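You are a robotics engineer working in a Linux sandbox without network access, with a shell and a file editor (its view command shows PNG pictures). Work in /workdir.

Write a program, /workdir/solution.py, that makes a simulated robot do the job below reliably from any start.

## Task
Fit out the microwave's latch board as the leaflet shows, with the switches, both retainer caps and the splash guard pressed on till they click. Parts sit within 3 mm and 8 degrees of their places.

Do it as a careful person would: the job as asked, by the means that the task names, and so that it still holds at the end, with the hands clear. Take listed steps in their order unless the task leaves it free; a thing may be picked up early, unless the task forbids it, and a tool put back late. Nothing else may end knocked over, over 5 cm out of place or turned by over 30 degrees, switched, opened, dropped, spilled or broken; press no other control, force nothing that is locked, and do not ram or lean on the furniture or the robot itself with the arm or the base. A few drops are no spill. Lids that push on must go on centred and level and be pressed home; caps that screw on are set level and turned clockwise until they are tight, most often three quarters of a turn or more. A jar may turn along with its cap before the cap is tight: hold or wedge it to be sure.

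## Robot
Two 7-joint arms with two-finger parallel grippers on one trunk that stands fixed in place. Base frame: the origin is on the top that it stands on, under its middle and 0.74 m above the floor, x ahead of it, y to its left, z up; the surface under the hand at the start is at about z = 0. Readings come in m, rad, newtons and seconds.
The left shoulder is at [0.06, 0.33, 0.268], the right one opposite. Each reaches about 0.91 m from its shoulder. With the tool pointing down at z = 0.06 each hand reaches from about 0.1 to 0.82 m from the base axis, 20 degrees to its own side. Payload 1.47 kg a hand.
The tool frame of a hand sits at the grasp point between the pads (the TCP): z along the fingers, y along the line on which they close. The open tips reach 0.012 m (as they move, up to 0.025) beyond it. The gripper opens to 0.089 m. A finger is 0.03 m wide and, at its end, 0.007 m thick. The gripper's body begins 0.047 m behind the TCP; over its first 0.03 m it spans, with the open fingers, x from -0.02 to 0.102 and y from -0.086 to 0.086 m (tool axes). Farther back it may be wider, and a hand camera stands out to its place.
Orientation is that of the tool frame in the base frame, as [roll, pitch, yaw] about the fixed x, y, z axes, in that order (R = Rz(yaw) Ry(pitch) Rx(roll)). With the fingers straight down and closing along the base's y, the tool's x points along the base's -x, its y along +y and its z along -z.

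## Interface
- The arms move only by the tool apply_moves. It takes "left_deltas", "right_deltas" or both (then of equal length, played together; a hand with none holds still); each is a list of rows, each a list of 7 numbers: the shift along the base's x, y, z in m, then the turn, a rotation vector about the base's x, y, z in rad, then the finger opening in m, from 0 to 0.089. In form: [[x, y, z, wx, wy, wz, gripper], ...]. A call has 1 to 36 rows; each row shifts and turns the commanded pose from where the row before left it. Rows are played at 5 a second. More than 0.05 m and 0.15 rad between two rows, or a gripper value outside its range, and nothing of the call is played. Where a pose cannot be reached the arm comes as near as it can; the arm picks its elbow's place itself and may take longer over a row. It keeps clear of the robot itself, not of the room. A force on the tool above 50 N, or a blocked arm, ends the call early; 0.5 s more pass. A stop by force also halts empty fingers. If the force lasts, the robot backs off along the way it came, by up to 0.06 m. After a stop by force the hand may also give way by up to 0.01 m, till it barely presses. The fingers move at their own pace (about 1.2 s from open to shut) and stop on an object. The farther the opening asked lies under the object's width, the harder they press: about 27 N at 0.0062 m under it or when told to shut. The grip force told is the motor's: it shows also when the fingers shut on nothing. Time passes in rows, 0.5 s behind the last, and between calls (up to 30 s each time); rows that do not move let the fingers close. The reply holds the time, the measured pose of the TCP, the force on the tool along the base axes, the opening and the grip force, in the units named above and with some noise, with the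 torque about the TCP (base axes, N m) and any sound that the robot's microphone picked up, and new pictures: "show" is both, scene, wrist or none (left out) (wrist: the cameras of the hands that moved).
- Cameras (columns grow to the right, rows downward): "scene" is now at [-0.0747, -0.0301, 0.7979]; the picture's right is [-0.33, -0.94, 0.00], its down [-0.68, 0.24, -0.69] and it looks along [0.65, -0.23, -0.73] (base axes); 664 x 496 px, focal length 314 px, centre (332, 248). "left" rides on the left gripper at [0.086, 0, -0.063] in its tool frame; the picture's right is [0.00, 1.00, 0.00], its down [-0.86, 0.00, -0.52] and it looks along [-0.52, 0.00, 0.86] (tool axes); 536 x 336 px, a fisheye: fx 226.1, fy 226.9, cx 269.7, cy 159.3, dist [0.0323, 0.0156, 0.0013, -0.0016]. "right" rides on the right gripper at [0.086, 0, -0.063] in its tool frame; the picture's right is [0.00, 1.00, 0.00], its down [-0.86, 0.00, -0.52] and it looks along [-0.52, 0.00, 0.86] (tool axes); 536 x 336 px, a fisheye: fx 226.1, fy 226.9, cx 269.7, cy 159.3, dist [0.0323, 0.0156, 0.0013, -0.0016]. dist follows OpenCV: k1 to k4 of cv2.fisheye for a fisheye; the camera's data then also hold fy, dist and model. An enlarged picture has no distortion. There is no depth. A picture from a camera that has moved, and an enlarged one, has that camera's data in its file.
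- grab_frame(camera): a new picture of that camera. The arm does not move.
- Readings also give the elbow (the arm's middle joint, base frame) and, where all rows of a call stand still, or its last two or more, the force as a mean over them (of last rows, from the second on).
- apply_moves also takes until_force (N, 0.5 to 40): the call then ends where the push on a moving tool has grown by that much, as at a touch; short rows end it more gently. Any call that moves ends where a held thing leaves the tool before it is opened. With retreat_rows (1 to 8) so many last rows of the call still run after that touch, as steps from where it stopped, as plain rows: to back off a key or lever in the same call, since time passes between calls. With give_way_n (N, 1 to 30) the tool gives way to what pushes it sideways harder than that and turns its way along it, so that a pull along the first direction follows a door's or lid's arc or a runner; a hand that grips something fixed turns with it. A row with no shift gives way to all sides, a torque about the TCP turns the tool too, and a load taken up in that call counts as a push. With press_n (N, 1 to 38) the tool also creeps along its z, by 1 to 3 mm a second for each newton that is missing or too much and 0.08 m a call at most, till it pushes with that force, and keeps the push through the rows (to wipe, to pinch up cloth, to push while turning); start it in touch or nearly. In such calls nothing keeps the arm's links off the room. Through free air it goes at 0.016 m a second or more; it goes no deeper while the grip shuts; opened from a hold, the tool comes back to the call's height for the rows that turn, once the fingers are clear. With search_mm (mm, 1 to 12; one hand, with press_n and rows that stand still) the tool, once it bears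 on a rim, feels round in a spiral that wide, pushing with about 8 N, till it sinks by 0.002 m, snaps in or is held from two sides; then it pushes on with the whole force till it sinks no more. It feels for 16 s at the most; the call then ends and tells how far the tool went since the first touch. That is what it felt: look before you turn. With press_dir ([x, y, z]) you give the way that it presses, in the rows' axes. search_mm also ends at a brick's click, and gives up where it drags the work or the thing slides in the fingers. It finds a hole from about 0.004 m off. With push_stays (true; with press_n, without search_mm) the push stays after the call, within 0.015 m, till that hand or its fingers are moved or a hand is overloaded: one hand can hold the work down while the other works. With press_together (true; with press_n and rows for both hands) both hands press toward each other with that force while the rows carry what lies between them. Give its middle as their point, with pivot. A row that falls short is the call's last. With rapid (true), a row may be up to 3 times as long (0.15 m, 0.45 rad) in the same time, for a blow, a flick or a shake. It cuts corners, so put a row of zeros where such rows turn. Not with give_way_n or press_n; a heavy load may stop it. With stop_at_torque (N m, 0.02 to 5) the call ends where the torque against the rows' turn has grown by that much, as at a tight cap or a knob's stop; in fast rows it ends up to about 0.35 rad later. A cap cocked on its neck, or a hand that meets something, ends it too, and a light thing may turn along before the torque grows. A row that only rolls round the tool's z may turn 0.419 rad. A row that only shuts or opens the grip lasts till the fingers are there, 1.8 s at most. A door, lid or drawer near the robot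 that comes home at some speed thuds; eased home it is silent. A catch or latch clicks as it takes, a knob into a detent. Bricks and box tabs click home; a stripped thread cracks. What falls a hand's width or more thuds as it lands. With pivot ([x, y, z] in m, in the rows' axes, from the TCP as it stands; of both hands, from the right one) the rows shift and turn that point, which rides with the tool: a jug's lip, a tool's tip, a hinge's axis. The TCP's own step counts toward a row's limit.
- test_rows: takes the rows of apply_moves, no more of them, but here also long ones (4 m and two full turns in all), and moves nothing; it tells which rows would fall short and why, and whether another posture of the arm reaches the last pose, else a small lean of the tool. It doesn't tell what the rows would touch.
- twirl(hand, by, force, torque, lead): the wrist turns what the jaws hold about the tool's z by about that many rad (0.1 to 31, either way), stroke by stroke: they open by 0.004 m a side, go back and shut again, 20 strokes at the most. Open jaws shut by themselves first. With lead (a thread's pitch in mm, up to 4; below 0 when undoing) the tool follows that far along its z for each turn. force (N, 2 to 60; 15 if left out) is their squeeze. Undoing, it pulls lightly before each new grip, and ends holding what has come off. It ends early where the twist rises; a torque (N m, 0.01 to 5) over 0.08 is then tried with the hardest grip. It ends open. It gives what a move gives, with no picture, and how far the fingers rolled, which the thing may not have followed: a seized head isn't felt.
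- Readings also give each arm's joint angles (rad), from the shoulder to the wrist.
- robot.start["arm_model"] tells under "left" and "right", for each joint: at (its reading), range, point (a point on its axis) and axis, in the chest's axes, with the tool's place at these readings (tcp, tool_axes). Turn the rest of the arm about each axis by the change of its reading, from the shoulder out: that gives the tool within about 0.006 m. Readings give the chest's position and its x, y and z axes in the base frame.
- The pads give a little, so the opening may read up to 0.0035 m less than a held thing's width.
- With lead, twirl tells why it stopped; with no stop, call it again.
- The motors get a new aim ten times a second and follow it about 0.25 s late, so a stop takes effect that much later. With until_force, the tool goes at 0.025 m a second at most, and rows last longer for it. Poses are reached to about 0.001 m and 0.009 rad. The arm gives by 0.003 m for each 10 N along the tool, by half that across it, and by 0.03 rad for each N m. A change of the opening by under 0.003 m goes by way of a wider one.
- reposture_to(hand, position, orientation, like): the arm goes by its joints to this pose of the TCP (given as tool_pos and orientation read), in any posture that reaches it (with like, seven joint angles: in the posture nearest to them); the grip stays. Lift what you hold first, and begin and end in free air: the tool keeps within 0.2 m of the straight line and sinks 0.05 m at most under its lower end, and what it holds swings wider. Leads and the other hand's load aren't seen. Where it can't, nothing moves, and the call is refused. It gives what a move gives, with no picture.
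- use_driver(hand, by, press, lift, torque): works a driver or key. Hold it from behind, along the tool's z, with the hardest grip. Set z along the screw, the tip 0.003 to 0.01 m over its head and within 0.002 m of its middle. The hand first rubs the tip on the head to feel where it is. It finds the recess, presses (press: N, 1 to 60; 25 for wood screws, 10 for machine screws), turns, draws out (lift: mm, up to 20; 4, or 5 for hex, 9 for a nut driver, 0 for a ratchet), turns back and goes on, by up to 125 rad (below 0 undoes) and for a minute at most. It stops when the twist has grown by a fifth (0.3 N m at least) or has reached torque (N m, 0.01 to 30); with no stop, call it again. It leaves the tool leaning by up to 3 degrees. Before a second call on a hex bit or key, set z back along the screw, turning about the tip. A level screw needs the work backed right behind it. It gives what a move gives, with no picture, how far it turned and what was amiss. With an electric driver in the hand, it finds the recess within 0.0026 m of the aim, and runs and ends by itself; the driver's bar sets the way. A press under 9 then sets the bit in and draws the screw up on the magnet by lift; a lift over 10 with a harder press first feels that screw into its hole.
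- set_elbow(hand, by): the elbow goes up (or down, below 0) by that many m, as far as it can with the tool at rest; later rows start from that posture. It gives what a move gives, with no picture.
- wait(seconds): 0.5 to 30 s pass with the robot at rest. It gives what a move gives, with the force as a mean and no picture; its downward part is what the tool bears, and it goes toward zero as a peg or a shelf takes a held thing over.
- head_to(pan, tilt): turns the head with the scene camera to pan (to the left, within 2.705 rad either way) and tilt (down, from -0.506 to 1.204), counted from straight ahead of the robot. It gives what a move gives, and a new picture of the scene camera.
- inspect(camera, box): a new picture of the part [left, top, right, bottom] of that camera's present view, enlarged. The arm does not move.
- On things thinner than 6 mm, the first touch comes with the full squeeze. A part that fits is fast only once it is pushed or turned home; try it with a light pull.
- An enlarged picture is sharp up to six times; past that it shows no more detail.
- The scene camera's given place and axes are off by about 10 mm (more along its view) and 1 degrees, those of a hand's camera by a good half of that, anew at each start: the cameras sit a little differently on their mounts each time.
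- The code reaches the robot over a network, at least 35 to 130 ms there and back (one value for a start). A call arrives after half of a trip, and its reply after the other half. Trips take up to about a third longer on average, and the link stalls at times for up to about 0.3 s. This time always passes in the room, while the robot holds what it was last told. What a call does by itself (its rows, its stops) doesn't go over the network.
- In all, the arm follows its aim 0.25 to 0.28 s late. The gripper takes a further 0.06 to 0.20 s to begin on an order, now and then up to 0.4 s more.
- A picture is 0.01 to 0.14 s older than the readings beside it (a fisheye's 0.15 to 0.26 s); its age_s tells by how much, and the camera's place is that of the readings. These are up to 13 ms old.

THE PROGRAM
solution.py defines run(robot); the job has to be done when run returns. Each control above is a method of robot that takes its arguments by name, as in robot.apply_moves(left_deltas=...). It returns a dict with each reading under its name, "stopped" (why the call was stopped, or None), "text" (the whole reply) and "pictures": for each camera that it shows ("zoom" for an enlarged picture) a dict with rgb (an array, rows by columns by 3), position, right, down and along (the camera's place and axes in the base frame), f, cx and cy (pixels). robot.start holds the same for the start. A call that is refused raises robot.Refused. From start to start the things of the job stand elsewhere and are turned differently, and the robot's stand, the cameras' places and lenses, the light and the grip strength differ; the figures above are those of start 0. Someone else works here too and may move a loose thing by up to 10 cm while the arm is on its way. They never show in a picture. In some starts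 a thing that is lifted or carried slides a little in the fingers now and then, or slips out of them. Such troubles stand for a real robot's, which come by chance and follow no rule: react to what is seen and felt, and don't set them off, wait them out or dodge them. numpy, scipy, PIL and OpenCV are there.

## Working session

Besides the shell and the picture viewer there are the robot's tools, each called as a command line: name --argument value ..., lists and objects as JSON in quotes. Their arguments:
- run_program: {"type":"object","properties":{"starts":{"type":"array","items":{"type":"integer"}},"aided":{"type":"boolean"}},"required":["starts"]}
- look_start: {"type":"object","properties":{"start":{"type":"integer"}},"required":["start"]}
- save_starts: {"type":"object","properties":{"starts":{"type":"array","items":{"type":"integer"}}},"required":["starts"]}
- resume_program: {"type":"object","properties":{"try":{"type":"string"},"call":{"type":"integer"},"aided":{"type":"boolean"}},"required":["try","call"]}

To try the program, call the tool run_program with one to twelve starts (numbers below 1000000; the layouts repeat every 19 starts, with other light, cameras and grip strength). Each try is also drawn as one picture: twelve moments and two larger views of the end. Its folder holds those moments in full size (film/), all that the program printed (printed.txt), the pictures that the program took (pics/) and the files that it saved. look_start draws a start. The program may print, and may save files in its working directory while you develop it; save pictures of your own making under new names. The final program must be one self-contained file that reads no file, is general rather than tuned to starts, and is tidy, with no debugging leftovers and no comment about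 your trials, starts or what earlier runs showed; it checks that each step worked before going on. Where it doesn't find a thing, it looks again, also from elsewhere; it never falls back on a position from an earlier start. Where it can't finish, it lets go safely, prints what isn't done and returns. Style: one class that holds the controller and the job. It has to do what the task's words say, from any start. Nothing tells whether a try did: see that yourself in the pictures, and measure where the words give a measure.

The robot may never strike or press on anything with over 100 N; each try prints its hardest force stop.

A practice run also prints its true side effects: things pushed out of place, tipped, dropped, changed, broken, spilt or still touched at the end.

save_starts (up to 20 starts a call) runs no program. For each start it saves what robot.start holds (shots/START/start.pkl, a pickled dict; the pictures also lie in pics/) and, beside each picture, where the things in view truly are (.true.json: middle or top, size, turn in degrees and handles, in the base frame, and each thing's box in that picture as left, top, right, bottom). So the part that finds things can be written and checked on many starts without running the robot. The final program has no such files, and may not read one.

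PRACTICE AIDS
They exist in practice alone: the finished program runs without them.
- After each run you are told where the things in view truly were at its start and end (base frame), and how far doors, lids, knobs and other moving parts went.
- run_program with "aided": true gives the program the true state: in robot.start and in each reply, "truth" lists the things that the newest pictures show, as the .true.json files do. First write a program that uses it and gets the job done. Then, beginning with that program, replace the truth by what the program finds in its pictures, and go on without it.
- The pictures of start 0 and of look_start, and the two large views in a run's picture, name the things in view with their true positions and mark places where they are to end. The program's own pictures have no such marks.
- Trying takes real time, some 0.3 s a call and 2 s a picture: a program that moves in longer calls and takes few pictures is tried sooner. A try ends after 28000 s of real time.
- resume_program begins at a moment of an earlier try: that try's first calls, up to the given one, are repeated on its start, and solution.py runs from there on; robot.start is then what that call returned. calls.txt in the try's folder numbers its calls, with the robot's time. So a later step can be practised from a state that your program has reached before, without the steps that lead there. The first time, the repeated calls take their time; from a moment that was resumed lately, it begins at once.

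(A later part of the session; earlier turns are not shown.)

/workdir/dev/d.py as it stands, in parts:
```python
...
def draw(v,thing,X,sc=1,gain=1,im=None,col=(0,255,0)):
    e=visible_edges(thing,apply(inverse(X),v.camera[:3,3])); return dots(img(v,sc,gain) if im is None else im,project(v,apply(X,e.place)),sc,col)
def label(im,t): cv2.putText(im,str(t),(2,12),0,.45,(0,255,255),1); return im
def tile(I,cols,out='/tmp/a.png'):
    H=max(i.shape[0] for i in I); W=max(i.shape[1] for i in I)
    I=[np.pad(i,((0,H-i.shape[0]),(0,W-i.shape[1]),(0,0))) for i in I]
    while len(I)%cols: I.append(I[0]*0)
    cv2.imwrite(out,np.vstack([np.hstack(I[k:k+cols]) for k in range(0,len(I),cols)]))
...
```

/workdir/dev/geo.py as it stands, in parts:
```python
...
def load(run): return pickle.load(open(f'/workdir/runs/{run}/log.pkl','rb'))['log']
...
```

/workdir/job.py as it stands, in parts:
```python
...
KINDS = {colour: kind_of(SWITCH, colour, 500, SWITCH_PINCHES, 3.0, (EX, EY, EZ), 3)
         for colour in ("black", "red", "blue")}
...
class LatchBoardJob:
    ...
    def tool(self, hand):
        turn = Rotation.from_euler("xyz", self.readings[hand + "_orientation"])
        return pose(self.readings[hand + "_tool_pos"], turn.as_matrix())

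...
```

run_program --starts '[4,18]' --aided true

```text
start 4: the program ran to its end; ended at 622 s after 416 calls; force stops 0; side effects: none; picture: runs/016_start4/film.png
truly, at the start (base frame, m): yellow switch lever middle [0.33, -0.028, 0.017], turned 90.0 degrees; green switch lever middle [0.515, 0.418, 0.005], turned -147.0 degrees; black door switch middle [0.408, -0.015, 0.017], turned 34.0 degrees; red door switch middle [0.557, 0.247, 0.005], turned -64.0 degrees; blue door switch middle [0.28, 0.44, 0.005], turned -137.0 degrees; black retainer cap middle [0.247, 0.291, 0.006], turned 75.0 degrees; black retainer cap middle [0.551, 0.047, 0.006], turned -124.0 degrees; splash guard middle [0.465, 0.14, 0.026], turned 90.0 degrees; latch board middle [0.352, 0.14, 0.03], turned 90.0 degrees; latch job board middle [0.4, 0.14, 0.006], turned 90.0 degrees; latch leaflet middle [0.159, 0.02, 0.133], turned 90.0 degrees
truly, at the end (base frame, m): yellow switch lever middle [0.362, 0.089, 0.035], turned 89.0 degrees; green switch lever middle [0.362, 0.173, 0.035], turned 91.0 degrees; black door switch middle [0.338, 0.075, 0.035], turned 90.0 degrees; red door switch middle [0.338, 0.141, 0.035], turned 90.0 degrees; blue door switch middle [0.338, 0.207, 0.035], turned 90.0 degrees; black retainer cap middle [0.247, 0.291, 0.006], turned 75.0 degrees; black retainer cap middle [0.366, 0.1, 0.046], turned -110.0 degrees; splash guard middle [0.466, 0.14, 0.026], turned 90.0 degrees
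p=[366.4 101.1  78.5] F=[0.1 0.1 0.5] w=14.9/21.3  
      #341 apply l n=7 d=[ -0.6  -0.5 -13.2] g=6.8 {'until_force': 4} -> p=[366.  100.3  68.5] F=[-0.6  2.4  2.6] w=14.9/21.1  stopped in row 7 (left hand): the force on the tool changed by as much as was asked; the commanded pose now li
      #342 apply l n=8 d=[0. 0. 0.] g=6.8 {'press_n': 16} -> p=[366.1  98.9  63.1] F=[-5.7  4.6 11.9] w=14.9/21.1 snap 
      #343 apply l n=2 d=[0. 0. 0.] g=20.8  -> p=[366.   98.9  62.8] F=[ 0.2 -0.9 -0.9] w=21.2/0.0  
      #344 apply l n=3 d=[-0. -0. 18.] g=20.8  -> p=[366.8  98.8  75.4] F=[0.4 0.8 0.2] w=21.2/0.0  
      #345 apply l n=2 d=[ 0.   0.  12.9] g=20.8  -> p=[365.8  98.5  88. ] F=[-0.8  0.1  0.5] w=21.2/0.1  
[355  720s] in place cap True
[355  720s] ===== cap
[358  726s] survey grey[112,0]/6378 black?[104,68]/281 black?[104,-43]/267 black[-102,151]/126
cap: the right arm has no safe way
[364  740s] survey grey[112,0]/6269 black?[103,-61]/392 black[-101,151]/119
cap: the right arm has no safe way
[370  753s] survey grey[112,0]/6234 black?[112,1]/1035 black?[104,-43]/261 black?[103,42]/235 black?[103,76]/175 black[-102,151]/124 black?[104,-77]/79 black?[104,-62]/75
cap: the right arm has no safe way
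[376  765s] survey grey[112,0]/6119 black?[112,0]/992 black?[104,70]/307 black?[103,-45]/205 black?[103,-75]/178 black[-102,151]/124 black?[104,31]/88
cap: the right arm has no safe way
[382  778s] survey grey[112,0]/6225 black?[113,9]/1219 black?[103,66]/292 black?[104,-49]/154 black[-101,151]/124 black?[103,-35]/93
cap: the right arm has no safe way
[388  790s] survey grey[112,0]/6275 black?[112,-16]/1358 black?[103,47]/231 black[-101,151]/125 black?[103,74]/120 black?[104,-67]/80
cap: the right arm has no safe way
[394  803s] survey grey[112,0]/6203 black?[112,4]/1175 black?[103,-64]/354 black?[104,53]/156 black?[103,78]/128 black[-102,151]/123
cap: the right arm has no safe way
[400  816s] survey grey[112,0]/6225 black?[103,-57]/241 black?[104,77]/171 black[-101,151]/120 black?[104,-81]/89
cap: the right arm has no safe way
[406  826s] survey grey[112,0]/6158 black?[113,-3]/1495 black?[103,-71]/232 black?[103,43]/218 black?[103,-41]/154 black?[104,72]/153 black[-102,151]/122
cap: the right arm has no safe way
[412  837s] survey grey[112,0]/6169 black?[112,3]/1162 black?[103,-61]/377 black?[103,61]/186 black[-101,151]/124
cap: the right arm has no safe way
Stopped: too many tries
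Not done: ['cap', 'guard']
[416  846s] end; pictures 115 robot time 785 t 622.1

start 18: the program ran to its end; ended at 692 s after 460 calls; force stops 0; side effects: none; picture: runs/016_start18/film.png
truly, at the start (base frame, m): yellow switch lever middle [0.535, -0.105, 0.005], turned -143.0 degrees; green switch lever middle [0.528, 0.379, 0.005], turned 154.0 degrees; black door switch middle [0.492, 0.128, 0.017], turned 119.0 degrees; red door switch middle [0.333, -0.104, 0.005], turned 132.0 degrees; blue door switch middle [0.539, 0.267, 0.005], turned -31.0 degrees; black retainer cap middle [0.536, 0.024, 0.006], turned 112.0 degrees; black retainer cap middle [0.278, 0.398, 0.006], turned -49.0 degrees; splash guard middle [0.433, 0.211, 0.026], turned -91.0 degrees; latch board middle [0.352, 0.14, 0.03], turned 90.0 degrees; latch job board middle [0.4, 0.14, 0.006], turned 90.0 degrees; latch leaflet middle [0.169, 0.036, 0.133], turned 88.0 degrees
truly, at the end (base frame, m): yellow switch lever middle [0.362, 0.088, 0.035], turned 90.0 degrees; green switch lever middle [0.362, 0.173, 0.035], turned 90.0 degrees; black door switch middle [0.338, 0.074, 0.035], turned 90.0 degrees; red door switch middle [0.339, 0.14, 0.036], turned 89.0 degrees; blue door switch middle [0.338, 0.206, 0.035], turned 90.0 degrees; black retainer cap middle [0.366, 0.173, 0.046], turned -119.0 degrees; black retainer cap middle [0.366, 0.1, 0.046], turned 69.0 degrees; splash guard middle [0.335, 0.14, 0.044], turned 90.0 degrees
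 -> p=[365.7 174.   77.5] F=[-0.6 -0.3 -0.2] w=14.9/21.2  
      #402 apply l n=2 d=[ 0.2 -0.2  0.7] g=6.8  -> p=[366.2 173.7  78.6] F=[ 0.4  0.8 -0.2] w=14.9/21.3  
      #403 apply l n=7 d=[ -0.2   0.  -12.2] g=6.8 {'until_force': 4} -> p=[366.5 173.7  69.3] F=[ 1.3 -1.9  0.6] w=14.9/21.7  stopped in row 7 (left hand): the force on the tool changed by as much as was asked; the commanded pose now li
      #404 apply l n=8 d=[0. 0. 0.] g=6.8 {'press_n': 16} -> p=[366.1 172.9  66.8] F=[-6.7  1.8 13.9] w=14.9/21.1 snap 
      #405 apply l n=2 d=[0. 0. 0.] g=20.8  -> p=[366.  172.9  66.7] F=[ 0.   0.  -0.2] w=20.5/0.0  
      #406 apply l n=4 d=[-0.1 -0.  18. ] g=20.8  -> p=[366.  173.1  78.7] F=[0.1 0.2 0.2] w=20.5/0.1  
      #407 apply l n=1 d=[0.  0.  9.6] g=20.8  -> p=[366.8 172.8  88. ] F=[-0.5  0.4 -0.3] w=20.5/0.0  
[417  839s] in place cap True
[417  839s] ===== guard
[420  844s] survey grey[82,72]/4971
[429  864s]   search guard 3 [ 80.5  70.8 -18.2  -0.    0.  178.9] merit 0.82 lead 0.11
[429  864s] mplan guard left w=6.6 open=16.6 pick [80.9 70.8 24. ] lean 0 put [-17.6   0.   42.2] lean 0 0.2s
[437  886s]   load guard w 6.0 held [ 0.2  0.4 41. ] seen-held [ 0.2 -2.3  0.  -0.  -0.   0. ] support 0.57
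[441  898s]   load guard w 6.0 held [ 0.2  0.4 41. ] seen-held [ 0.2 -1.7 -0.  -0.2 -0.  -0. ] support 0.55
[441  898s] insert seat [ 334.5  139.7   71.  -180.     0.    90. ]
      #442 apply l n=1 d=[ -0.2  -0.1 -21.3] g=0.0 {'until_force': 4} -> p=[334.  139.8  85.1] F=[-0.4 -1.  -0.9] w=6.0/27.2  
      #443 apply l n=2 d=[ 0.4 -0.1  0.3] g=0.0  -> p=[334.5 139.8  86.1] F=[0.7 0.2 0.4] w=6.0/27.6  
      #444 apply l n=2 d=[-0.  -0.1 -0.5] g=0.0  -> p=[334.5 139.7  86.1] F=[0.1 0.4 0.3] w=6.0/26.8  
      #445 apply l n=2 d=[-0.   0.  -0.5] g=0.0  -> p=[334.4 139.8  85. ] F=[ 0.3 -0.4  0.5] w=6.0/26.9  
      #446 apply l n=8 d=[  0.1  -0.1 -16. ] g=0.0 {'until_force': 4} -> p=[334.7 139.3  80.2] F=[-1.   0.   0.4] w=6.0/26.9  stopped in row 5 (left hand): the force on the tool changed by as much as was asked; the commanded pose now li
      #447 apply l n=8 d=[0. 0. 0.] g=0.0 {'press_n': 16} -> p=[334.2 140.1  70.4] F=[-6.9  6.5 15.5] w=6.0/26.8 snap 
      #448 apply l n=2 d=[0. 0. 0.] g=12.6  -> p=[334.2 140.1  70.4] F=[0.2 0.1 1.1] w=12.3/0.2  
      #449 apply l n=3 d=[ 0.1  0.  18. ] g=12.6  -> p=[335.  139.3  83.8] F=[0.8 0.5 0. ] w=12.3/0.0  
[459  934s] in place guard True
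Not done: []
[460  936s] end; pictures 110 robot time 877 t 691.7
```

```bash
cd /workdir && cut -c1-230 runs/016_start18/printed.txt
```

```text
[ 17   38s] mount 5 [-1.5  0.8  1.5  0.3 -0.2 -0.3] zoom 1.0003 miss 0.21 board [352.  139.9  30.   -0.    0.    0. ]
[ 27   65s] mount 3 [ 3.9  2.3  3.  -0.1 -0.2 -0.4] zoom 1.0002 miss 0.28 board [352.  139.9  30.   -0.    0.    0. ]
[ 30   73s] ===== black
[ 32   77s] survey grey[82,72]/5057 green[181,243]/1122 red[-16,-249]/521 blue[189,133]/505 yellow[184,-243]/492 black[142,-12]/607 black[-74,258]/218 black[186,-116]/191 black?[173,131]/108
[ 41   93s]   search black 3 [141.1 -16.1 -18.    0.   -0.   29. ] merit 0.85 lead 0.08
[ 41   94s]   search cap 3 [139.4  -7.1 -13.6 -36.9  -0.  154.7] merit 0.37 lead 0.01
[ 41   94s] mplan black left w=17.9 open=28.0 pick [141.  -13.8   9.3] lean 0 put [-14.1 -68.2  27.2] lean 0 0.1s
[ 48  111s]   load black w 18.3 held [-1.5 -1.  27.4] seen-held [ 0.2 -0.5  0.  -1.  -0.   0. ] support 0.79
[ 52  121s]   load black w 18.3 held [-1.5 -1.  27.4] seen-held [ 0.1 -0.4  0.  -0.8 -0.   0. ] support 0.79
[ 52  121s] insert seat [ 338.    71.1   57.4 -180.     0.    90. ]
      #53 apply l n=1 d=[ -0.3  -0.7 -24.1] g=10.0 {'until_force': 4} -> p=[337.3  71.2  67.1] F=[-0.3  0.3  0.3] w=18.3/23.2  
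      #54 apply l n=2 d=[ 0.5 -0.1  0.6] g=10.0  -> p=[337.4  71.3  68.2] F=[ 0.5 -0.6  0.1] w=18.3/22.8  
      #55 apply l n=2 d=[ 0.4 -0.1 -0.2] g=10.0  -> p=[338.8  70.7  69. ] F=[0.6 0.3 0. ] w=18.3/23.1  
      #56 apply l n=2 d=[-0.7  0.3 -0.9] g=10.0  -> p=[337.2  71.3  67.7] F=[-0.4 -0.2  0.6] w=18.3/22.5  
      #57 apply l n=2 d=[ 0.6 -0.1  0.2] g=10.0  -> p=[338.7  70.8  67.7] F=[-0.1  0.  -1.1] w=18.3/22.6  
      #58 apply l n=2 d=[-0.6  0.3  0.2] g=10.0  -> p=[337.4  70.7  68.6] F=[ 0.  -1.   0.2] w=18.3/23.0  
      #59 apply l n=7 d=[  0.6   0.4 -13.2] g=10.0 {'until_force': 4} -> p=[338.2  70.8  57.5] F=[ 0.4 -0.4 -2.3] w=18.3/23.0 snap stopped in row 7 (left hand): the force on the tool changed by as much as was asked; the commanded 
      #60 apply l n=2 d=[0. 0. 0.] g=23.9  -> p=[337.9  71.   58.6] F=[-0.1  0.4  0.6] w=23.6/0.1  
      #61 apply l n=4 d=[ 0.  -0.1 18. ] g=23.9  -> p=[337.3  72.2  76.8] F=[0.2 0.5 0.2] w=23.6/0.1  
      #62 apply l n=1 d=[ 0.   0.  11.5] g=23.9  -> p=[338.   72.3  88.8] F=[ 0.3 -0.4  1.2] w=23.6/0.1  
[ 72  154s] in place black True
[ 72  154s] ===== red
[ 75  159s] survey grey[82,72]/4920 green[181,243]/1123 red[-16,-249]/512 blue[189,133]/507 yellow[184,-243]/491 black[-75,259]/222 black[187,-116]/200 black?[175,130]/93
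[ 84  179s]   search red 3 [ -17.2 -247.9  -30.     0.    -0.    41.7] merit 0.86 lead 0.07
[ 84  179s] mplan red NONE 0.0s
[ 84  180s] tplan red left w=17.9 open=28.0 pick [ -13.1 -250.9   -2.3] lean 0 put [ -6.1 155.9   9.8] lean 0 1.3s
[ 92  203s]   load red w 17.9 held [ 4.3 -1.  27.3] seen-held [ 0.1 -0.7  0.  -0.7  0.1  0.2] support 0.77
      #95 apply l n=14 d=[  0.5  -0.3 -54.3] g=10.0 {'until_force': 2} -> p=[345.5 296.1  39.4] F=[-0.5 -0.1  0.3] w=17.9/22.5  stopped in row 14 (left hand): the force on the tool changed by as much as was asked; the commanded po
[101  232s] survey grey[82,72]/4557 green[181,243]/1125 red[-1,159]/608 blue[189,133]/507 yellow[184,-243]/496 black[-74,258]/217 black[186,-116]/178 black?[174,130]/110
[111  253s]   search red 3 [ -2.  156.8 -18.    0.    0.  -96.5] merit 0.87 lead 0.08
[111  253s] mplan red left w=17.9 open=28.0 pick [ -0.2 155.5   9.3] lean 0 put [-14.1  -2.3  27.2] lean 0 0.1s
[120  269s]   load red w 17.9 held [-1.3 -1.  27.5] seen-held [ 0.2 -1.7  0.  -0.5 -0.   0.2] support 0.76
[124  279s]   load red w 17.9 held [-1.3 -1.  27.5] seen-held [ 0.4 -2.1  0.  -0.2 -0.1  0.2] support 0.70
[124  279s] insert seat [ 337.9  137.    57.5 -180.     0.    90. ]
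      #125 apply l n=1 d=[  0.3  -0.6 -24. ] g=10.0 {'until_force': 4} -> p=[338.6 137.7  67.8] F=[ 0.  -0.9  0.4] w=17.9/24.1  
      #126 apply l n=2 d=[-0.5 -0.6  0.2] g=10.0  -> p=[338.1 136.8  68.9] F=[ 0.2 -0.6  0.2] w=17.9/24.2  
      #127 apply l n=2 d=[-0.1  0.2 -0.7] g=10.0  -> p=[337.7 137.6  67.7] F=[-0.2  0.   0.8] w=17.9/23.8  
      #128 apply l n=2 d=[ 0.2 -0.5  0.2] g=10.0  -> p=[338.2 136.4  67.9] F=[-0.4  0.1  0.1] w=17.9/24.1  
      #129 apply l n=2 d=[-0.2  0.5  0.1] g=10.0  -> p=[338.  137.7  67.8] F=[-0.4  0.3 -0.3] w=17.9/24.0  
      #130 apply l n=2 d=[-0.1 -0.6  0.2] g=10.0  -> p=[337.2 136.1  68. ] F=[ 0.1  0.4 -0.6] w=17.9/23.8  
      #131 apply l n=7 d=[  0.7   0.9 -12.5] g=10.0 {'until_force': 4} -> p=[337.6 136.2  63.4] F=[ 0.5 -0.6  0.6] w=17.9/24.7  stopped in row 5 (left hand): the force on the tool changed by as much as was asked; the commanded pos
      #132 apply l n=8 d=[0. 0. 0.] g=10.0 {'press_n': 16} -> p=[339.2 135.2  63.3] F=[-2.   1.8 15.1] w=17.9/23.8  
      #133 apply l n=2 d=[0. 0. 0.] g=23.9  -> p=[339.1 135.2  63.5] F=[0.  0.5 0.4] w=23.4/0.0  
      #134 apply l n=4 d=[-0.1  0.1 18. ] g=23.9  -> p=[337.4 136.8  73.5] F=[ 0.2 -0.2  0. ] w=23.4/0.2  
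      #135 apply l n=2 d=[ 0.   0.  14.8] g=23.9  -> p=[337.7 136.6  88.6] F=[-0.3 -0.1  0. ] w=23.4/0.0  
[145  317s] in place red True
[145  317s] ===== blue
[148  321s] survey grey[82,72]/5086 green[181,243]/1126 blue[189,133]/511 yellow[184,-243]/490 black[-74,258]/217 black[186,-115]/189 black?[174,130]/106
[157  336s]   search blue 3 [ 183.6  129.9  -30.    -0.     0.  -121.5] merit 0.84 lead 0.07
[157  336s] mplan blue NONE 0.0s
[166  351s]   search cap 3 none
[166  351s] mplan blue left w=17.9 open=28.0 pick [184.8 128.   -2.7] lean 0 put [-14.1  63.8  27.2] lean 0 0.1s
[174  368s]   load blue w 18.1 held [-0.9 -1.  28.1] seen-held [ 0.2 -1.3  0.  -1.1  0.   0.1] support 0.77
[178  382s]   load blue w 18.1 held [-0.9 -1.  28.1] seen-held [ 0.  -1.   0.1 -0.3  0.   0.1] support 0.78
[178  382s] insert seat [ 337.9  202.6   58.1 -180.     0.    90. ]
      #179 apply l n=1 d=[ -0.3  -0.9 -23.2] g=10.0 {'until_force': 4} -> p=[336.9 203.2  69.1] F=[ 0.6 -0.1 -0.5] w=18.1/22.6  
      #180 apply l n=2 d=[ 0.8 -0.5 -0.4] g=10.0  -> p=[338.3 202.   69.4] F=[ 0.6 -0.3  0.6] w=18.1/22.6  
      #181 apply l n=2 d=[-0.3  0.4 -0.6] g=10.0  -> p=[337.6 203.2  68.1] F=[-0.7  0.6 -0.5] w=18.1/22.8  
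      #182 apply l n=2 d=[ 0.2 -0.5  0.4] g=10.0  -> p=[337.7 203.1  68.1] F=[ 0.7 -0.3 -1. ] w=18.1/22.7  
      #183 apply l n=2 d=[ 0.1 -0.4  0.4] g=10.0  -> p=[338.2 202.1  68.9] F=[ 0.8 -0.2  0.4] w=18.1/22.8  
      #184 apply l n=2 d=[-0.3  0.4 -0.2] g=10.0  -> p=[338.1 202.2  68.7] F=[-1.1  0.5  0. ] w=18.1/22.6  
      #185 apply l n=7 d=[ -0.2   0.4 -12.6] g=10.0 {'until_force': 4} -> p=[337.9 203.2  58. ] F=[ 0.9  2.7 -0.6] w=18.1/22.5 snap stopped in row 7 (left hand): the force on the tool changed by as much as was asked; the commanded
      #186 apply l n=2 d=[0. 0. 0.] g=23.9  -> p=[337.8 203.1  58.9] F=[-0.4  0.1  0.3] w=23.7/0.1  
      #187 apply l n=4 d=[-0. -0. 18.] g=23.9  -> p=[338.  202.5  76.9] F=[ 0.  -0.5  0.5] w=23.7/0.1  
      #188 apply l n=1 d=[ 0.   0.  11.3] g=23.9  -> p=[338.5 202.6  88.1] F=[-0.2 -0.8 -0.2] w=23.7/0.0  
[198  414s] in place blue True
[198  414s] ===== yellow
[201  419s] survey grey[82,72]/4867 green[181,243]/1125 yellow[184,-243]/490 black[-74,258]/217 black[186,-116]/183
[210  436s]   search yellow 3 [ 170.6 -249.1  -30.    -0.    -0.   127.4] merit 0.77 lead 0.77
[210  436s] mplan yellow left w=14.1 open=24.1 pick [ 170.6 -249.1   -2.8] lean 0 put [ 14.  -40.   27.2] lean 0 0.1s
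      #214 apply l n=5 d=[ -0.1   0.5 -18.5] g=24.1 {'until_force': 3} -> p=[ 522.7 -108.5   28.6] F=[0.3 0.9 0.3] w=24.4/0.1  stopped in row 5 (left hand): the force on the tool changed by as much as was asked; the commanded pose
[218  454s]   load yellow w 13.2 held [ 0.   0.  29.3] seen-held [ 0.  -1.  -0.1 -0.4 -0.  -0.7] support 0.64
[222  464s]   load yellow w 13.2 held [ 0.   0.  29.3] seen-held [ 0.3 -1.2 -0.1 -0.3 -0.  -0.8] support 0.66
[222  464s] insert seat [ 366.    99.9   59.3 -180.     0.    90. ]
      #223 apply l n=1 d=[  0.2   0.2 -12.9] g=6.1 {'until_force': 4} -> p=[366.   99.9  79.7] F=[0.5 0.4 0.8] w=13.2/17.0  
      #224 apply l n=2 d=[ 0.   0.  -0.6] g=6.1  -> p=[365.9  99.9  79.6] F=[0.3 0.8 0. ] w=13.2/17.2  
      #225 apply l n=2 d=[ 0.1  0.  -0.5] g=6.1  -> p=[365.6  99.8  78.3] F=[ 0.8 -0.2 -0.1] w=13.2/16.4  
      #226 apply l n=2 d=[0.4 0.1 0.6] g=6.1  -> p=[365.8  99.9  79. ] F=[-0.5 -0.9 -0.2] w=13.2/17.1  
      #227 apply l n=2 d=[ 0.2  0.  -0. ] g=6.1  -> p=[366.9 100.1  78.8] F=[ 0.   0.4 -0.7] w=13.2/16.2  
      #228 apply l n=2 d=[-0.7 -0.2  0.2] g=6.1  -> p=[366.   99.7  78.8] F=[-0.1 -0.6 -0.4] w=13.2/16.2  
      #229 apply l n=11 d=[  0.    0.2 -21.5] g=6.1 {'until_force': 4} -> p=[366.2 100.1  74.3] F=[-0.7  0.1 -0.8] w=13.2/16.6  stopped in row 5 (left hand): the force on the tool changed by as much as was asked; the commanded pos
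      #230 apply l n=2 d=[0. 0. 0.] g=20.1  -> p=[366.2 100.1  74.2] F=[ 0.1 -0.4 -0.1] w=19.5/0.1  
      #231 apply l n=4 d=[-0.   0.1 18. ] g=20.1  -> p=[366.4 100.   91.7] F=[0.3 0.1 1. ] w=19.5/0.0  
[241  486s] in place yellow False
[244  491s] survey grey[83,72]/4858 green[181,243]/1124 yellow[17,-52]/475 black[-74,258]/219 black[186,-116]/193
[253  506s]   search yellow 3 [ 13.9 -39.3  13.2  18.8  -1.   -0.6] merit 0.81 lead 0.25
[253  506s] mplan yellow left w=14.1 open=24.1 pick [ 13.4 -48.1  39. ] lean 19 put [ 14.  -40.   27.2] lean 0 0.1s
[260  517s]   load yellow w 13.3 held [ 0.2  0.  27.7] seen-held [ 0.1 -0.2  0.1  0.5  0.   0. ] support 0.66
[265  525s]   load yellow w 13.3 held [ 0.2  0.  27.7] seen-held [ 0.2 -0.5  0.1  0.4  0.   0.1] support 0.67
[265  525s] insert seat [ 366.    99.7   57.7 -180.     0.    90. ]
      #266 apply l n=1 d=[ -0.1  -0.4 -15.2] g=6.1 {'until_force': 4} -> p=[366.5  99.8  77.6] F=[0.3 0.9 0.6] w=13.3/16.5  
      #267 apply l n=2 d=[-0.4 -0.1 -0.1] g=6.1  -> p=[365.5  99.8  77.2] F=[-0.5 -1.  -0.4] w=13.3/16.8  
      #268 apply l n=2 d=[ 0.4 -0.1  0.2] g=6.1  -> p=[365.5  99.9  77.1] F=[ 0.1 -0.9  0.4] w=13.3/17.0  
      #269 apply l n=2 d=[ 0.4 -0.2  0.3] g=6.1  -> p=[366.7  99.3  76.8] F=[ 0.1  0.  -0.2] w=13.3/17.1  
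      #270 apply l n=2 d=[-0.5  0.3  0.5] g=6.1  -> p=[365.7  99.   78. ] F=[ 0.7 -0.3  0.7] w=13.3/16.6  
      #271 apply l n=2 d=[ 0.3  0.6 -0.5] g=6.1  -> p=[366.5 100.3  76.9] F=[-0.6  0.7  0.5] w=13.3/16.8  
      #272 apply l n=11 d=[ -0.5  -0.6 -21.2] g=6.1 {'until_force': 4} -> p=[366.1  99.5  58.6] F=[0.  0.5 0.1] w=13.3/16.9  stopped in row 11 (left hand): the force on the tool changed by as much as was asked; the commanded pose 
      #273 apply l n=2 d=[0. 0. 0.] g=20.1  -> p=[366.2  98.5  58.6] F=[-0.4 -0.2  0.5] w=20.0/0.0  
      #274 apply l n=3 d=[ 0.  -0.1 18. ] g=20.1  -> p=[366.2  99.9  76.5] F=[-0.2  0.5 -0.1] w=20.0/0.0  
      #275 apply l n=1 d=[ 0.   0.  11.8] g=20.1  -> p=[365.8  99.3  88.3] F=[-0.4 -0.1 -1.1] w=20.0/0.1  
[285  556s] in place yellow True
[285  556s] ===== green
[288  561s] survey grey[83,72]/4953 green[181,243]/1128 black[-75,259]/223 black[187,-116]/198
[297  579s]   search green 3 [177.7 242.3 -30.    0.   -0.   63.6] merit 0.84 lead 0.38
[297  579s] mplan green left w=14.1 open=19.1 pick [177.7 242.3  -2.7] lean 0 put [14.  33.  27.2] lean 0 0.1s
[305  596s]   load green w 13.1 held [ 0.3  0.  27. ] seen-held [ 0.  -0.8  0.  -0.2  0.  -0.1] support 0.64
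[310  610s]   load green w 13.1 held [ 0.3  0.  27. ] seen-held [ 0.6 -1.1  0.  -0.4  0.  -0. ] support 0.72
[310  610s] insert seat [ 366.   172.6   57.  -180.     0.    90. ]
      #311 apply l n=1 d=[ -0.1  -0.7 -15.7] g=6.1 {'until_force': 4} -> p=[365.2 173.3  77.1] F=[-0.2 -0.4 -0.2] w=13.1/17.1  
      #312 apply l n=2 d=[ 0.6 -0.6 -0.3] g=6.1  -> p=[366.4 172.1  76.3] F=[ 0.  -0.2 -0.1] w=13.1/16.9  
      #313 apply l n=2 d=[-0.3  0.4  0.3] g=6.1  -> p=[366.4 172.5  77.1] F=[-0.9 -0.7 -0.4] w=13.1/17.2  
      #314 apply l n=2 d=[-0.3  0.1 -0.3] g=6.1  -> p=[366.4 172.5  77. ] F=[ 0.6 -0.3 -0.8] w=13.1/16.9  
      #315 apply l n=2 d=[-0.3  0.1 -0.3] g=6.1  -> p=[366.  172.5  76.1] F=[ 0.5  0.3 -0.1] w=13.1/16.7  
      #316 apply l n=2 d=[-0.   0.1  0.5] g=6.1  -> p=[366.  172.4  77.1] F=[-0.1 -0.6  0.2] w=13.1/16.6  
      #317 apply l n=12 d=[ -0.    0.2 -22.1] g=6.1 {'until_force': 4} -> p=[365.7 172.3  56.9] F=[ 0.5 -0.5  0.6] w=13.1/16.4  stopped in row 12 (left hand): the force on the tool changed by as much as was asked; the commanded po
      #318 apply l n=2 d=[0. 0. 0.] g=20.1  -> p=[364.7 172.1  57.1] F=[ 0.  -0.4 -0.4] w=20.0/0.1  
      #319 apply l n=3 d=[ 0.1 -0.  18. ] g=20.1  -> p=[366.  172.4  75.4] F=[0.2 0.2 0.2] w=20.0/0.1  
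      #320 apply l n=2 d=[ 0.   0.  12.9] g=20.1  -> p=[366.4 172.9  88.7] F=[ 0.9 -0.2 -1.5] w=20.0/0.1  
[330  649s] in place green True
[330  649s] ===== cap
[333  654s] survey grey[82,72]/4919 black[-75,259]/222 black[186,-116]/185
[342  668s]   search cap 3 [ -73.8  258.3  -30.    -0.     0.  -117.5] merit 0.82 lead 0.11
[342  668s] mplan cap left w=14.8 open=24.8 pick [-73.8 258.3  -2.3] lean 0 put [ 14.  -40.   38.2] lean 0 0.2s
[351  683s]   load cap w 14.7 held [ 0.2  0.  27.9] seen-held [ 0.2  0.  -0.  -0.   0.  -0. ] support 0.61
[355  695s]   load cap w 14.7 held [ 0.2  0.  27.9] seen-held [ 0.3 -0.2  0.  -2.7 -0.   0. ] support 0.65
[355  695s] insert seat [ 366.    99.7   68.4 -180.     0.    90. ]
      #356 apply l n=1 d=[  0.   -0.3 -24.7] g=6.8 {'until_force': 4} -> p=[366.6  99.8  78.6] F=[ 0.2 -0.5  0. ] w=14.7/22.5  
      #357 apply l n=2 d=[-0.4 -0.1 -0.2] g=6.8  -> p=[365.6  99.2  78.8] F=[-0.5  0.1  0.1] w=14.7/22.6  
      #358 apply l n=2 d=[ 0.4  0.4 -0.3] g=6.8  -> p=[365.7  99.3  78.7] F=[-0.3 -0.8 -0.1] w=14.7/22.4  
      #359 apply l n=2 d=[ 0.3  0.3 -0.2] g=6.8  -> p=[366.8  99.6  77.6] F=[0.3 0.3 0.5] w=14.7/22.5  
      #360 apply l n=2 d=[-0.6  0.1  0.6] g=6.8  -> p=[366.6 100.7  78.5] F=[-0.1  0.1  0.2] w=14.7/21.9  
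      #361 apply l n=2 d=[-0.4 -0.8 -0.1] g=6.8  -> p=[365.7  99.2  78.5] F=[ 0.3 -0.5  0.5] w=14.7/22.9  
      #362 apply l n=7 d=[  0.3   0.5 -12.1] g=6.8 {'until_force': 4} -> p=[366.1  99.9  69.5] F=[ 0.3 -0.6  1.2] w=14.7/22.1  stopped in row 7 (left hand): the force on the tool changed by as much as was asked; the commanded pose
      #363 apply l n=8 d=[0. 0. 0.] g=6.8 {'press_n': 16} -> p=[366.3  99.2  67.5] F=[-5.8  3.1 15.5] w=14.7/22.2 snap 
      #364 apply l n=2 d=[0. 0. 0.] g=20.8  -> p=[366.3  99.2  67.4] F=[-0.2  0.5 -0.4] w=21.4/0.0  
      #365 apply l n=3 d=[ 0.1  0.  18. ] g=20.8  -> p=[365.5 100.6  79.3] F=[0.  0.6 0.4] w=21.4/0.1  
      #366 apply l n=1 d=[0. 0. 9.] g=20.8  -> p=[365.1 101.   88.1] F=[-1.1  0.2  0. ] w=21.4/0.1  
[376  743s] in place cap True
[376  743s] ===== cap
[379  748s] survey grey[82,72]/4696 black[187,-116]/201
[388  770s]   search cap 3 [ 184.  -116.2  -30.     0.    -0.    31. ] merit 0.77 lead 0.09
[388  770s] mplan cap left w=14.8 open=24.8 pick [ 184.  -116.2   -2.3] lean 0 put [14.  33.  38.2] lean 0 0.4s
[396  788s]   load cap w 14.9 held [-0.8  0.  27.9] seen-held [-0.1  0.1 -0.   0.5  0.2  0. ] support 0.65
[400  801s]   load cap w 14.9 held [-0.8  0.  27.9] seen-held [-0.3  0.4  0.   2.7  1.   0. ] support 0.63
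[400  801s] insert seat [ 366.   173.7   68.4 -180.     0.    90. ]
      #401 apply l n=1 d=[  0.1   0.7 -25. ] g=6.8 {'until_force': 4} -> p=[365.7 174.   77.5] F=[-0.6 -0.3 -0.2] w=14.9/21.2  
      #402 apply l n=2 d=[ 0.2 -0.2  0.7] g=6.8  -> p=[366.2 173.7  78.6] F=[ 0.4  0.8 -0.2] w=14.9/21.3  
      #403 apply l n=7 d=[ -0.2   0.  -12.2] g=6.8 {'until_force': 4} -> p=[366.5 173.7  69.3] F=[ 1.3 -1.9  0.6] w=14.9/21.7  stopped in row 7 (left hand): the force on the tool changed by as much as was asked; the commanded pose
      #404 apply l n=8 d=[0. 0. 0.] g=6.8 {'press_n': 16} -> p=[366.1 172.9  66.8] F=[-6.7  1.8 13.9] w=14.9/21.1 snap 
      #405 apply l n=2 d=[0. 0. 0.] g=20.8  -> p=[366.  172.9  66.7] F=[ 0.   0.  -0.2] w=20.5/0.0  
      #406 apply l n=4 d=[-0.1 -0.  18. ] g=20.8  -> p=[366.  173.1  78.7] F=[0.1 0.2 0.2] w=20.5/0.1  
      #407 apply l n=1 d=[0.  0.  9.6] g=20.8  -> p=[366.8 172.8  88. ] F=[-0.5  0.4 -0.3] w=20.5/0.0  
[417  839s] in place cap True
[417  839s] ===== guard
[420  844s] survey grey[82,72]/4971
[429  864s]   search guard 3 [ 80.5  70.8 -18.2  -0.    0.  178.9] merit 0.82 lead 0.11
[429  864s] mplan guard left w=6.6 open=16.6 pick [80.9 70.8 24. ] lean 0 put [-17.6   0.   42.2] lean 0 0.2s
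[437  886s]   load guard w 6.0 held [ 0.2  0.4 41. ] seen-held [ 0.2 -2.3  0.  -0.  -0.   0. ] support 0.57
[441  898s]   load guard w 6.0 held [ 0.2  0.4 41. ] seen-held [ 0.2 -1.7 -0.  -0.2 -0.  -0. ] support 0.55
[441  898s] insert seat [ 334.5  139.7   71.  -180.     0.    90. ]
      #442 apply l n=1 d=[ -0.2  -0.1 -21.3] g=0.0 {'until_force': 4} -> p=[334.  139.8  85.1] F=[-0.4 -1.  -0.9] w=6.0/27.2  
      #443 apply l n=2 d=[ 0.4 -0.1  0.3] g=0.0  -> p=[334.5 139.8  86.1] F=[0.7 0.2 0.4] w=6.0/27.6  
      #444 apply l n=2 d=[-0.  -0.1 -0.5] g=0.0  -> p=[334.5 139.7  86.1] F=[0.1 0.4 0.3] w=6.0/26.8  
      #445 apply l n=2 d=[-0.   0.  -0.5] g=0.0  -> p=[334.4 139.8  85. ] F=[ 0.3 -0.4  0.5] w=6.0/26.9  
      #446 apply l n=8 d=[  0.1  -0.1 -16. ] g=0.0 {'until_force': 4} -> p=[334.7 139.3  80.2] F=[-1.   0.   0.4] w=6.0/26.9  stopped in row 5 (left hand): the force on the tool changed by as much as was asked; the commanded pose 
      #447 apply l n=8 d=[0. 0. 0.] g=0.0 {'press_n': 16} -> p=[334.2 140.1  70.4] F=[-6.9  6.5 15.5] w=6.0/26.8 snap 
      #448 apply l n=2 d=[0. 0. 0.] g=12.6  -> p=[334.2 140.1  70.4] F=[0.2 0.1 1.1] w=12.3/0.2  
      #449 apply l n=3 d=[ 0.1  0.  18. ] g=12.6  -> p=[335.  139.3  83.8] F=[0.8 0.5 0. ] w=12.3/0.0  
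[459  934s] in place guard True
Not done: []
[460  936s] end; pictures 110 robot time 877 t 691.7
```

View /workdir/runs/016_start18/film.png

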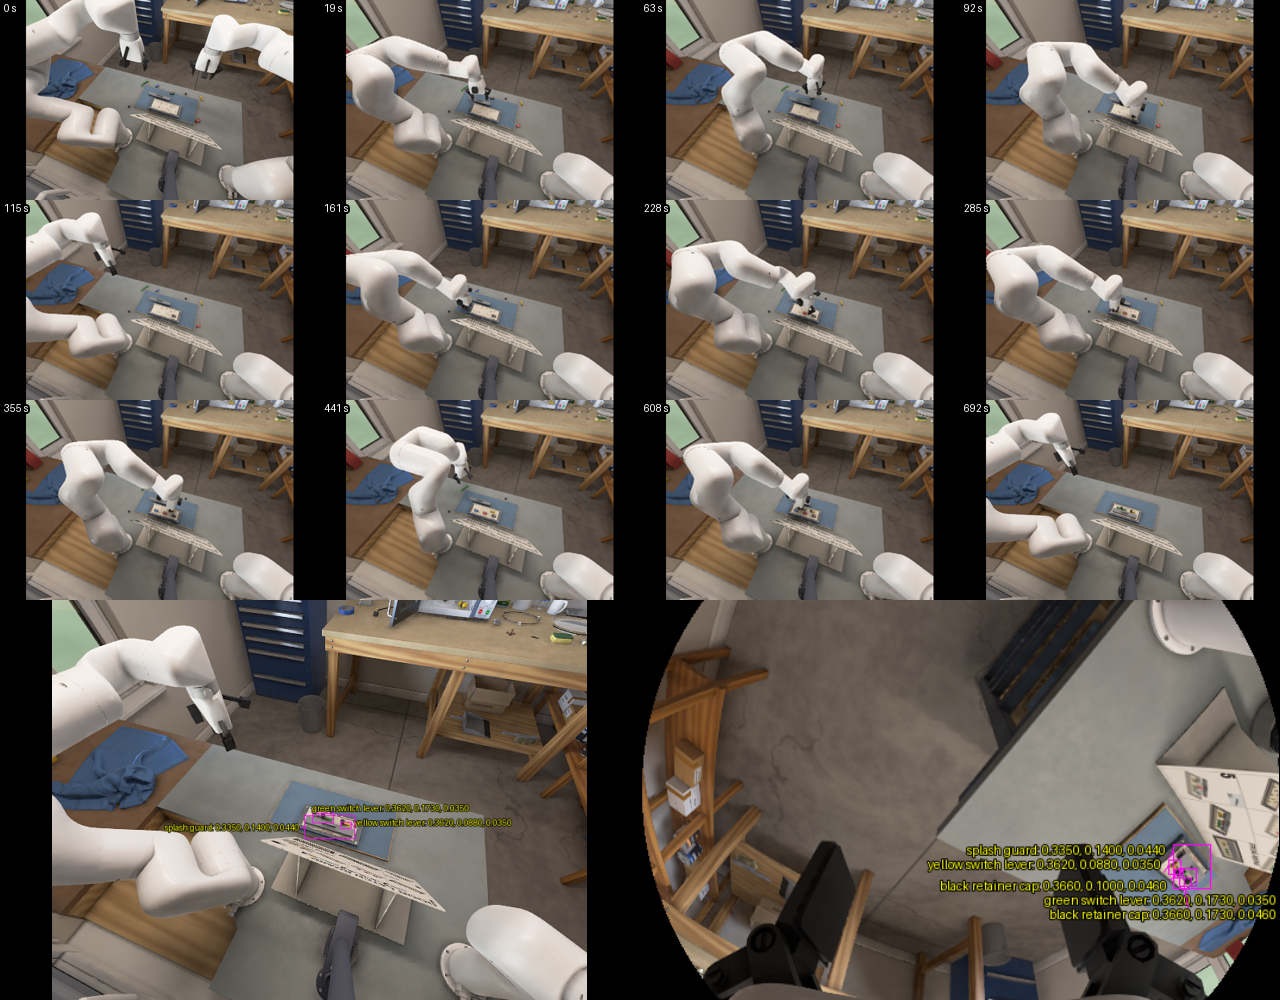

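```bash
cd /workdir && sed -n 120,135p runs/016_start18/calls.txt | cut -c1-200; ls runs/016_start18 runs/016_start18/views | head -80 | tr '\n' ' '; cat > dev/v_load.py <<'E'
from d import *
I=[]
for f in sorted(glob.glob(sys.argv[1]+'/views/*_load.pkl'))[int(sys.argv[2]):int(sys.argv[3])]:
    d=pickle.load(open(f,'rb')); v=d['views'][0]; v.image=v.image.astype('f4'); K=KINDS[d['name']]
    im=draw(v,K.model,v.tool@d['held'],1,1.3,col=(0,0,255)); im=draw(v,K.model,v.tool@d['seen'],1,im=im)
    I.append(label(im,f[-13:-9]))
tile(I,4)
E
cd dev && python v_load.py ../runs/016_start18 0 12
```

```text
120 198.7 s inspect
121 200.6 s apply_moves
122 203.6 s reposture_to
123 204.7 s wait
124 204.8 s inspect
125 206.8 s apply_moves
126 207.8 s apply_moves
127 208.8 s apply_moves
128 209.9 s apply_moves
129 210.9 s apply_moves
130 212.0 s apply_moves
131 213.6 s apply_moves
132 215.8 s apply_moves
133 217.8 s apply_moves
134 219.3 s apply_moves
135 220.3 s apply_moves
runs/016_start18: calls.txt film film.png log.pkl pics printed.txt solution.py state_0030_step.pkl state_0052_insert.pkl state_0072_step.pkl state_0124_insert.pkl state_0145_step.pkl state_0178_insert.pkl state_0198_step.pkl state_0222_insert.pkl state_0265_insert.pkl state_0285_step.pkl state_0310_insert.pkl state_0330_step.pkl state_0355_insert.pkl state_0376_step.pkl state_0400_insert.pkl state_0417_step.pkl state_0441_insert.pkl views  runs/016_start18/views: 0032_survey.pkl 0041_locate.pkl 0048_load.pkl 0052_load.pkl 0072_check.pkl 0075_survey.pkl 0084_locate.pkl 0092_load.pkl 0101_survey.pkl 0111_locate.pkl 0120_load.pkl 0124_load.pkl 0145_check.pkl 0148_survey.pkl 0157_locate.pkl 0166_locate.pkl 0174_load.pkl 0178_load.pkl 0198_check.pkl 0201_survey.pkl 0210_locate.pkl 0218_load.pkl 0222_load.pkl 0241_check.pkl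 0244_survey.pkl 0253_locate.pkl 0260_load.pkl 0265_load.pkl 0285_check.pkl 0288_survey.pkl 0297_locate.pkl 0305_load.pkl 0310_load.pkl 0330_check.pkl 0333_survey.pkl 0342_locate.pkl 0351_load.pkl 0355_load.pkl 0376_check.pkl 0379_survey.pkl 0388_locate.pkl 0396_load.pkl 0400_load.pkl 0417_check.pkl 0420_survey.pkl 0429_locate.pkl 0437_load.pkl 0441_load.pkl 0459_check.pkl 
```

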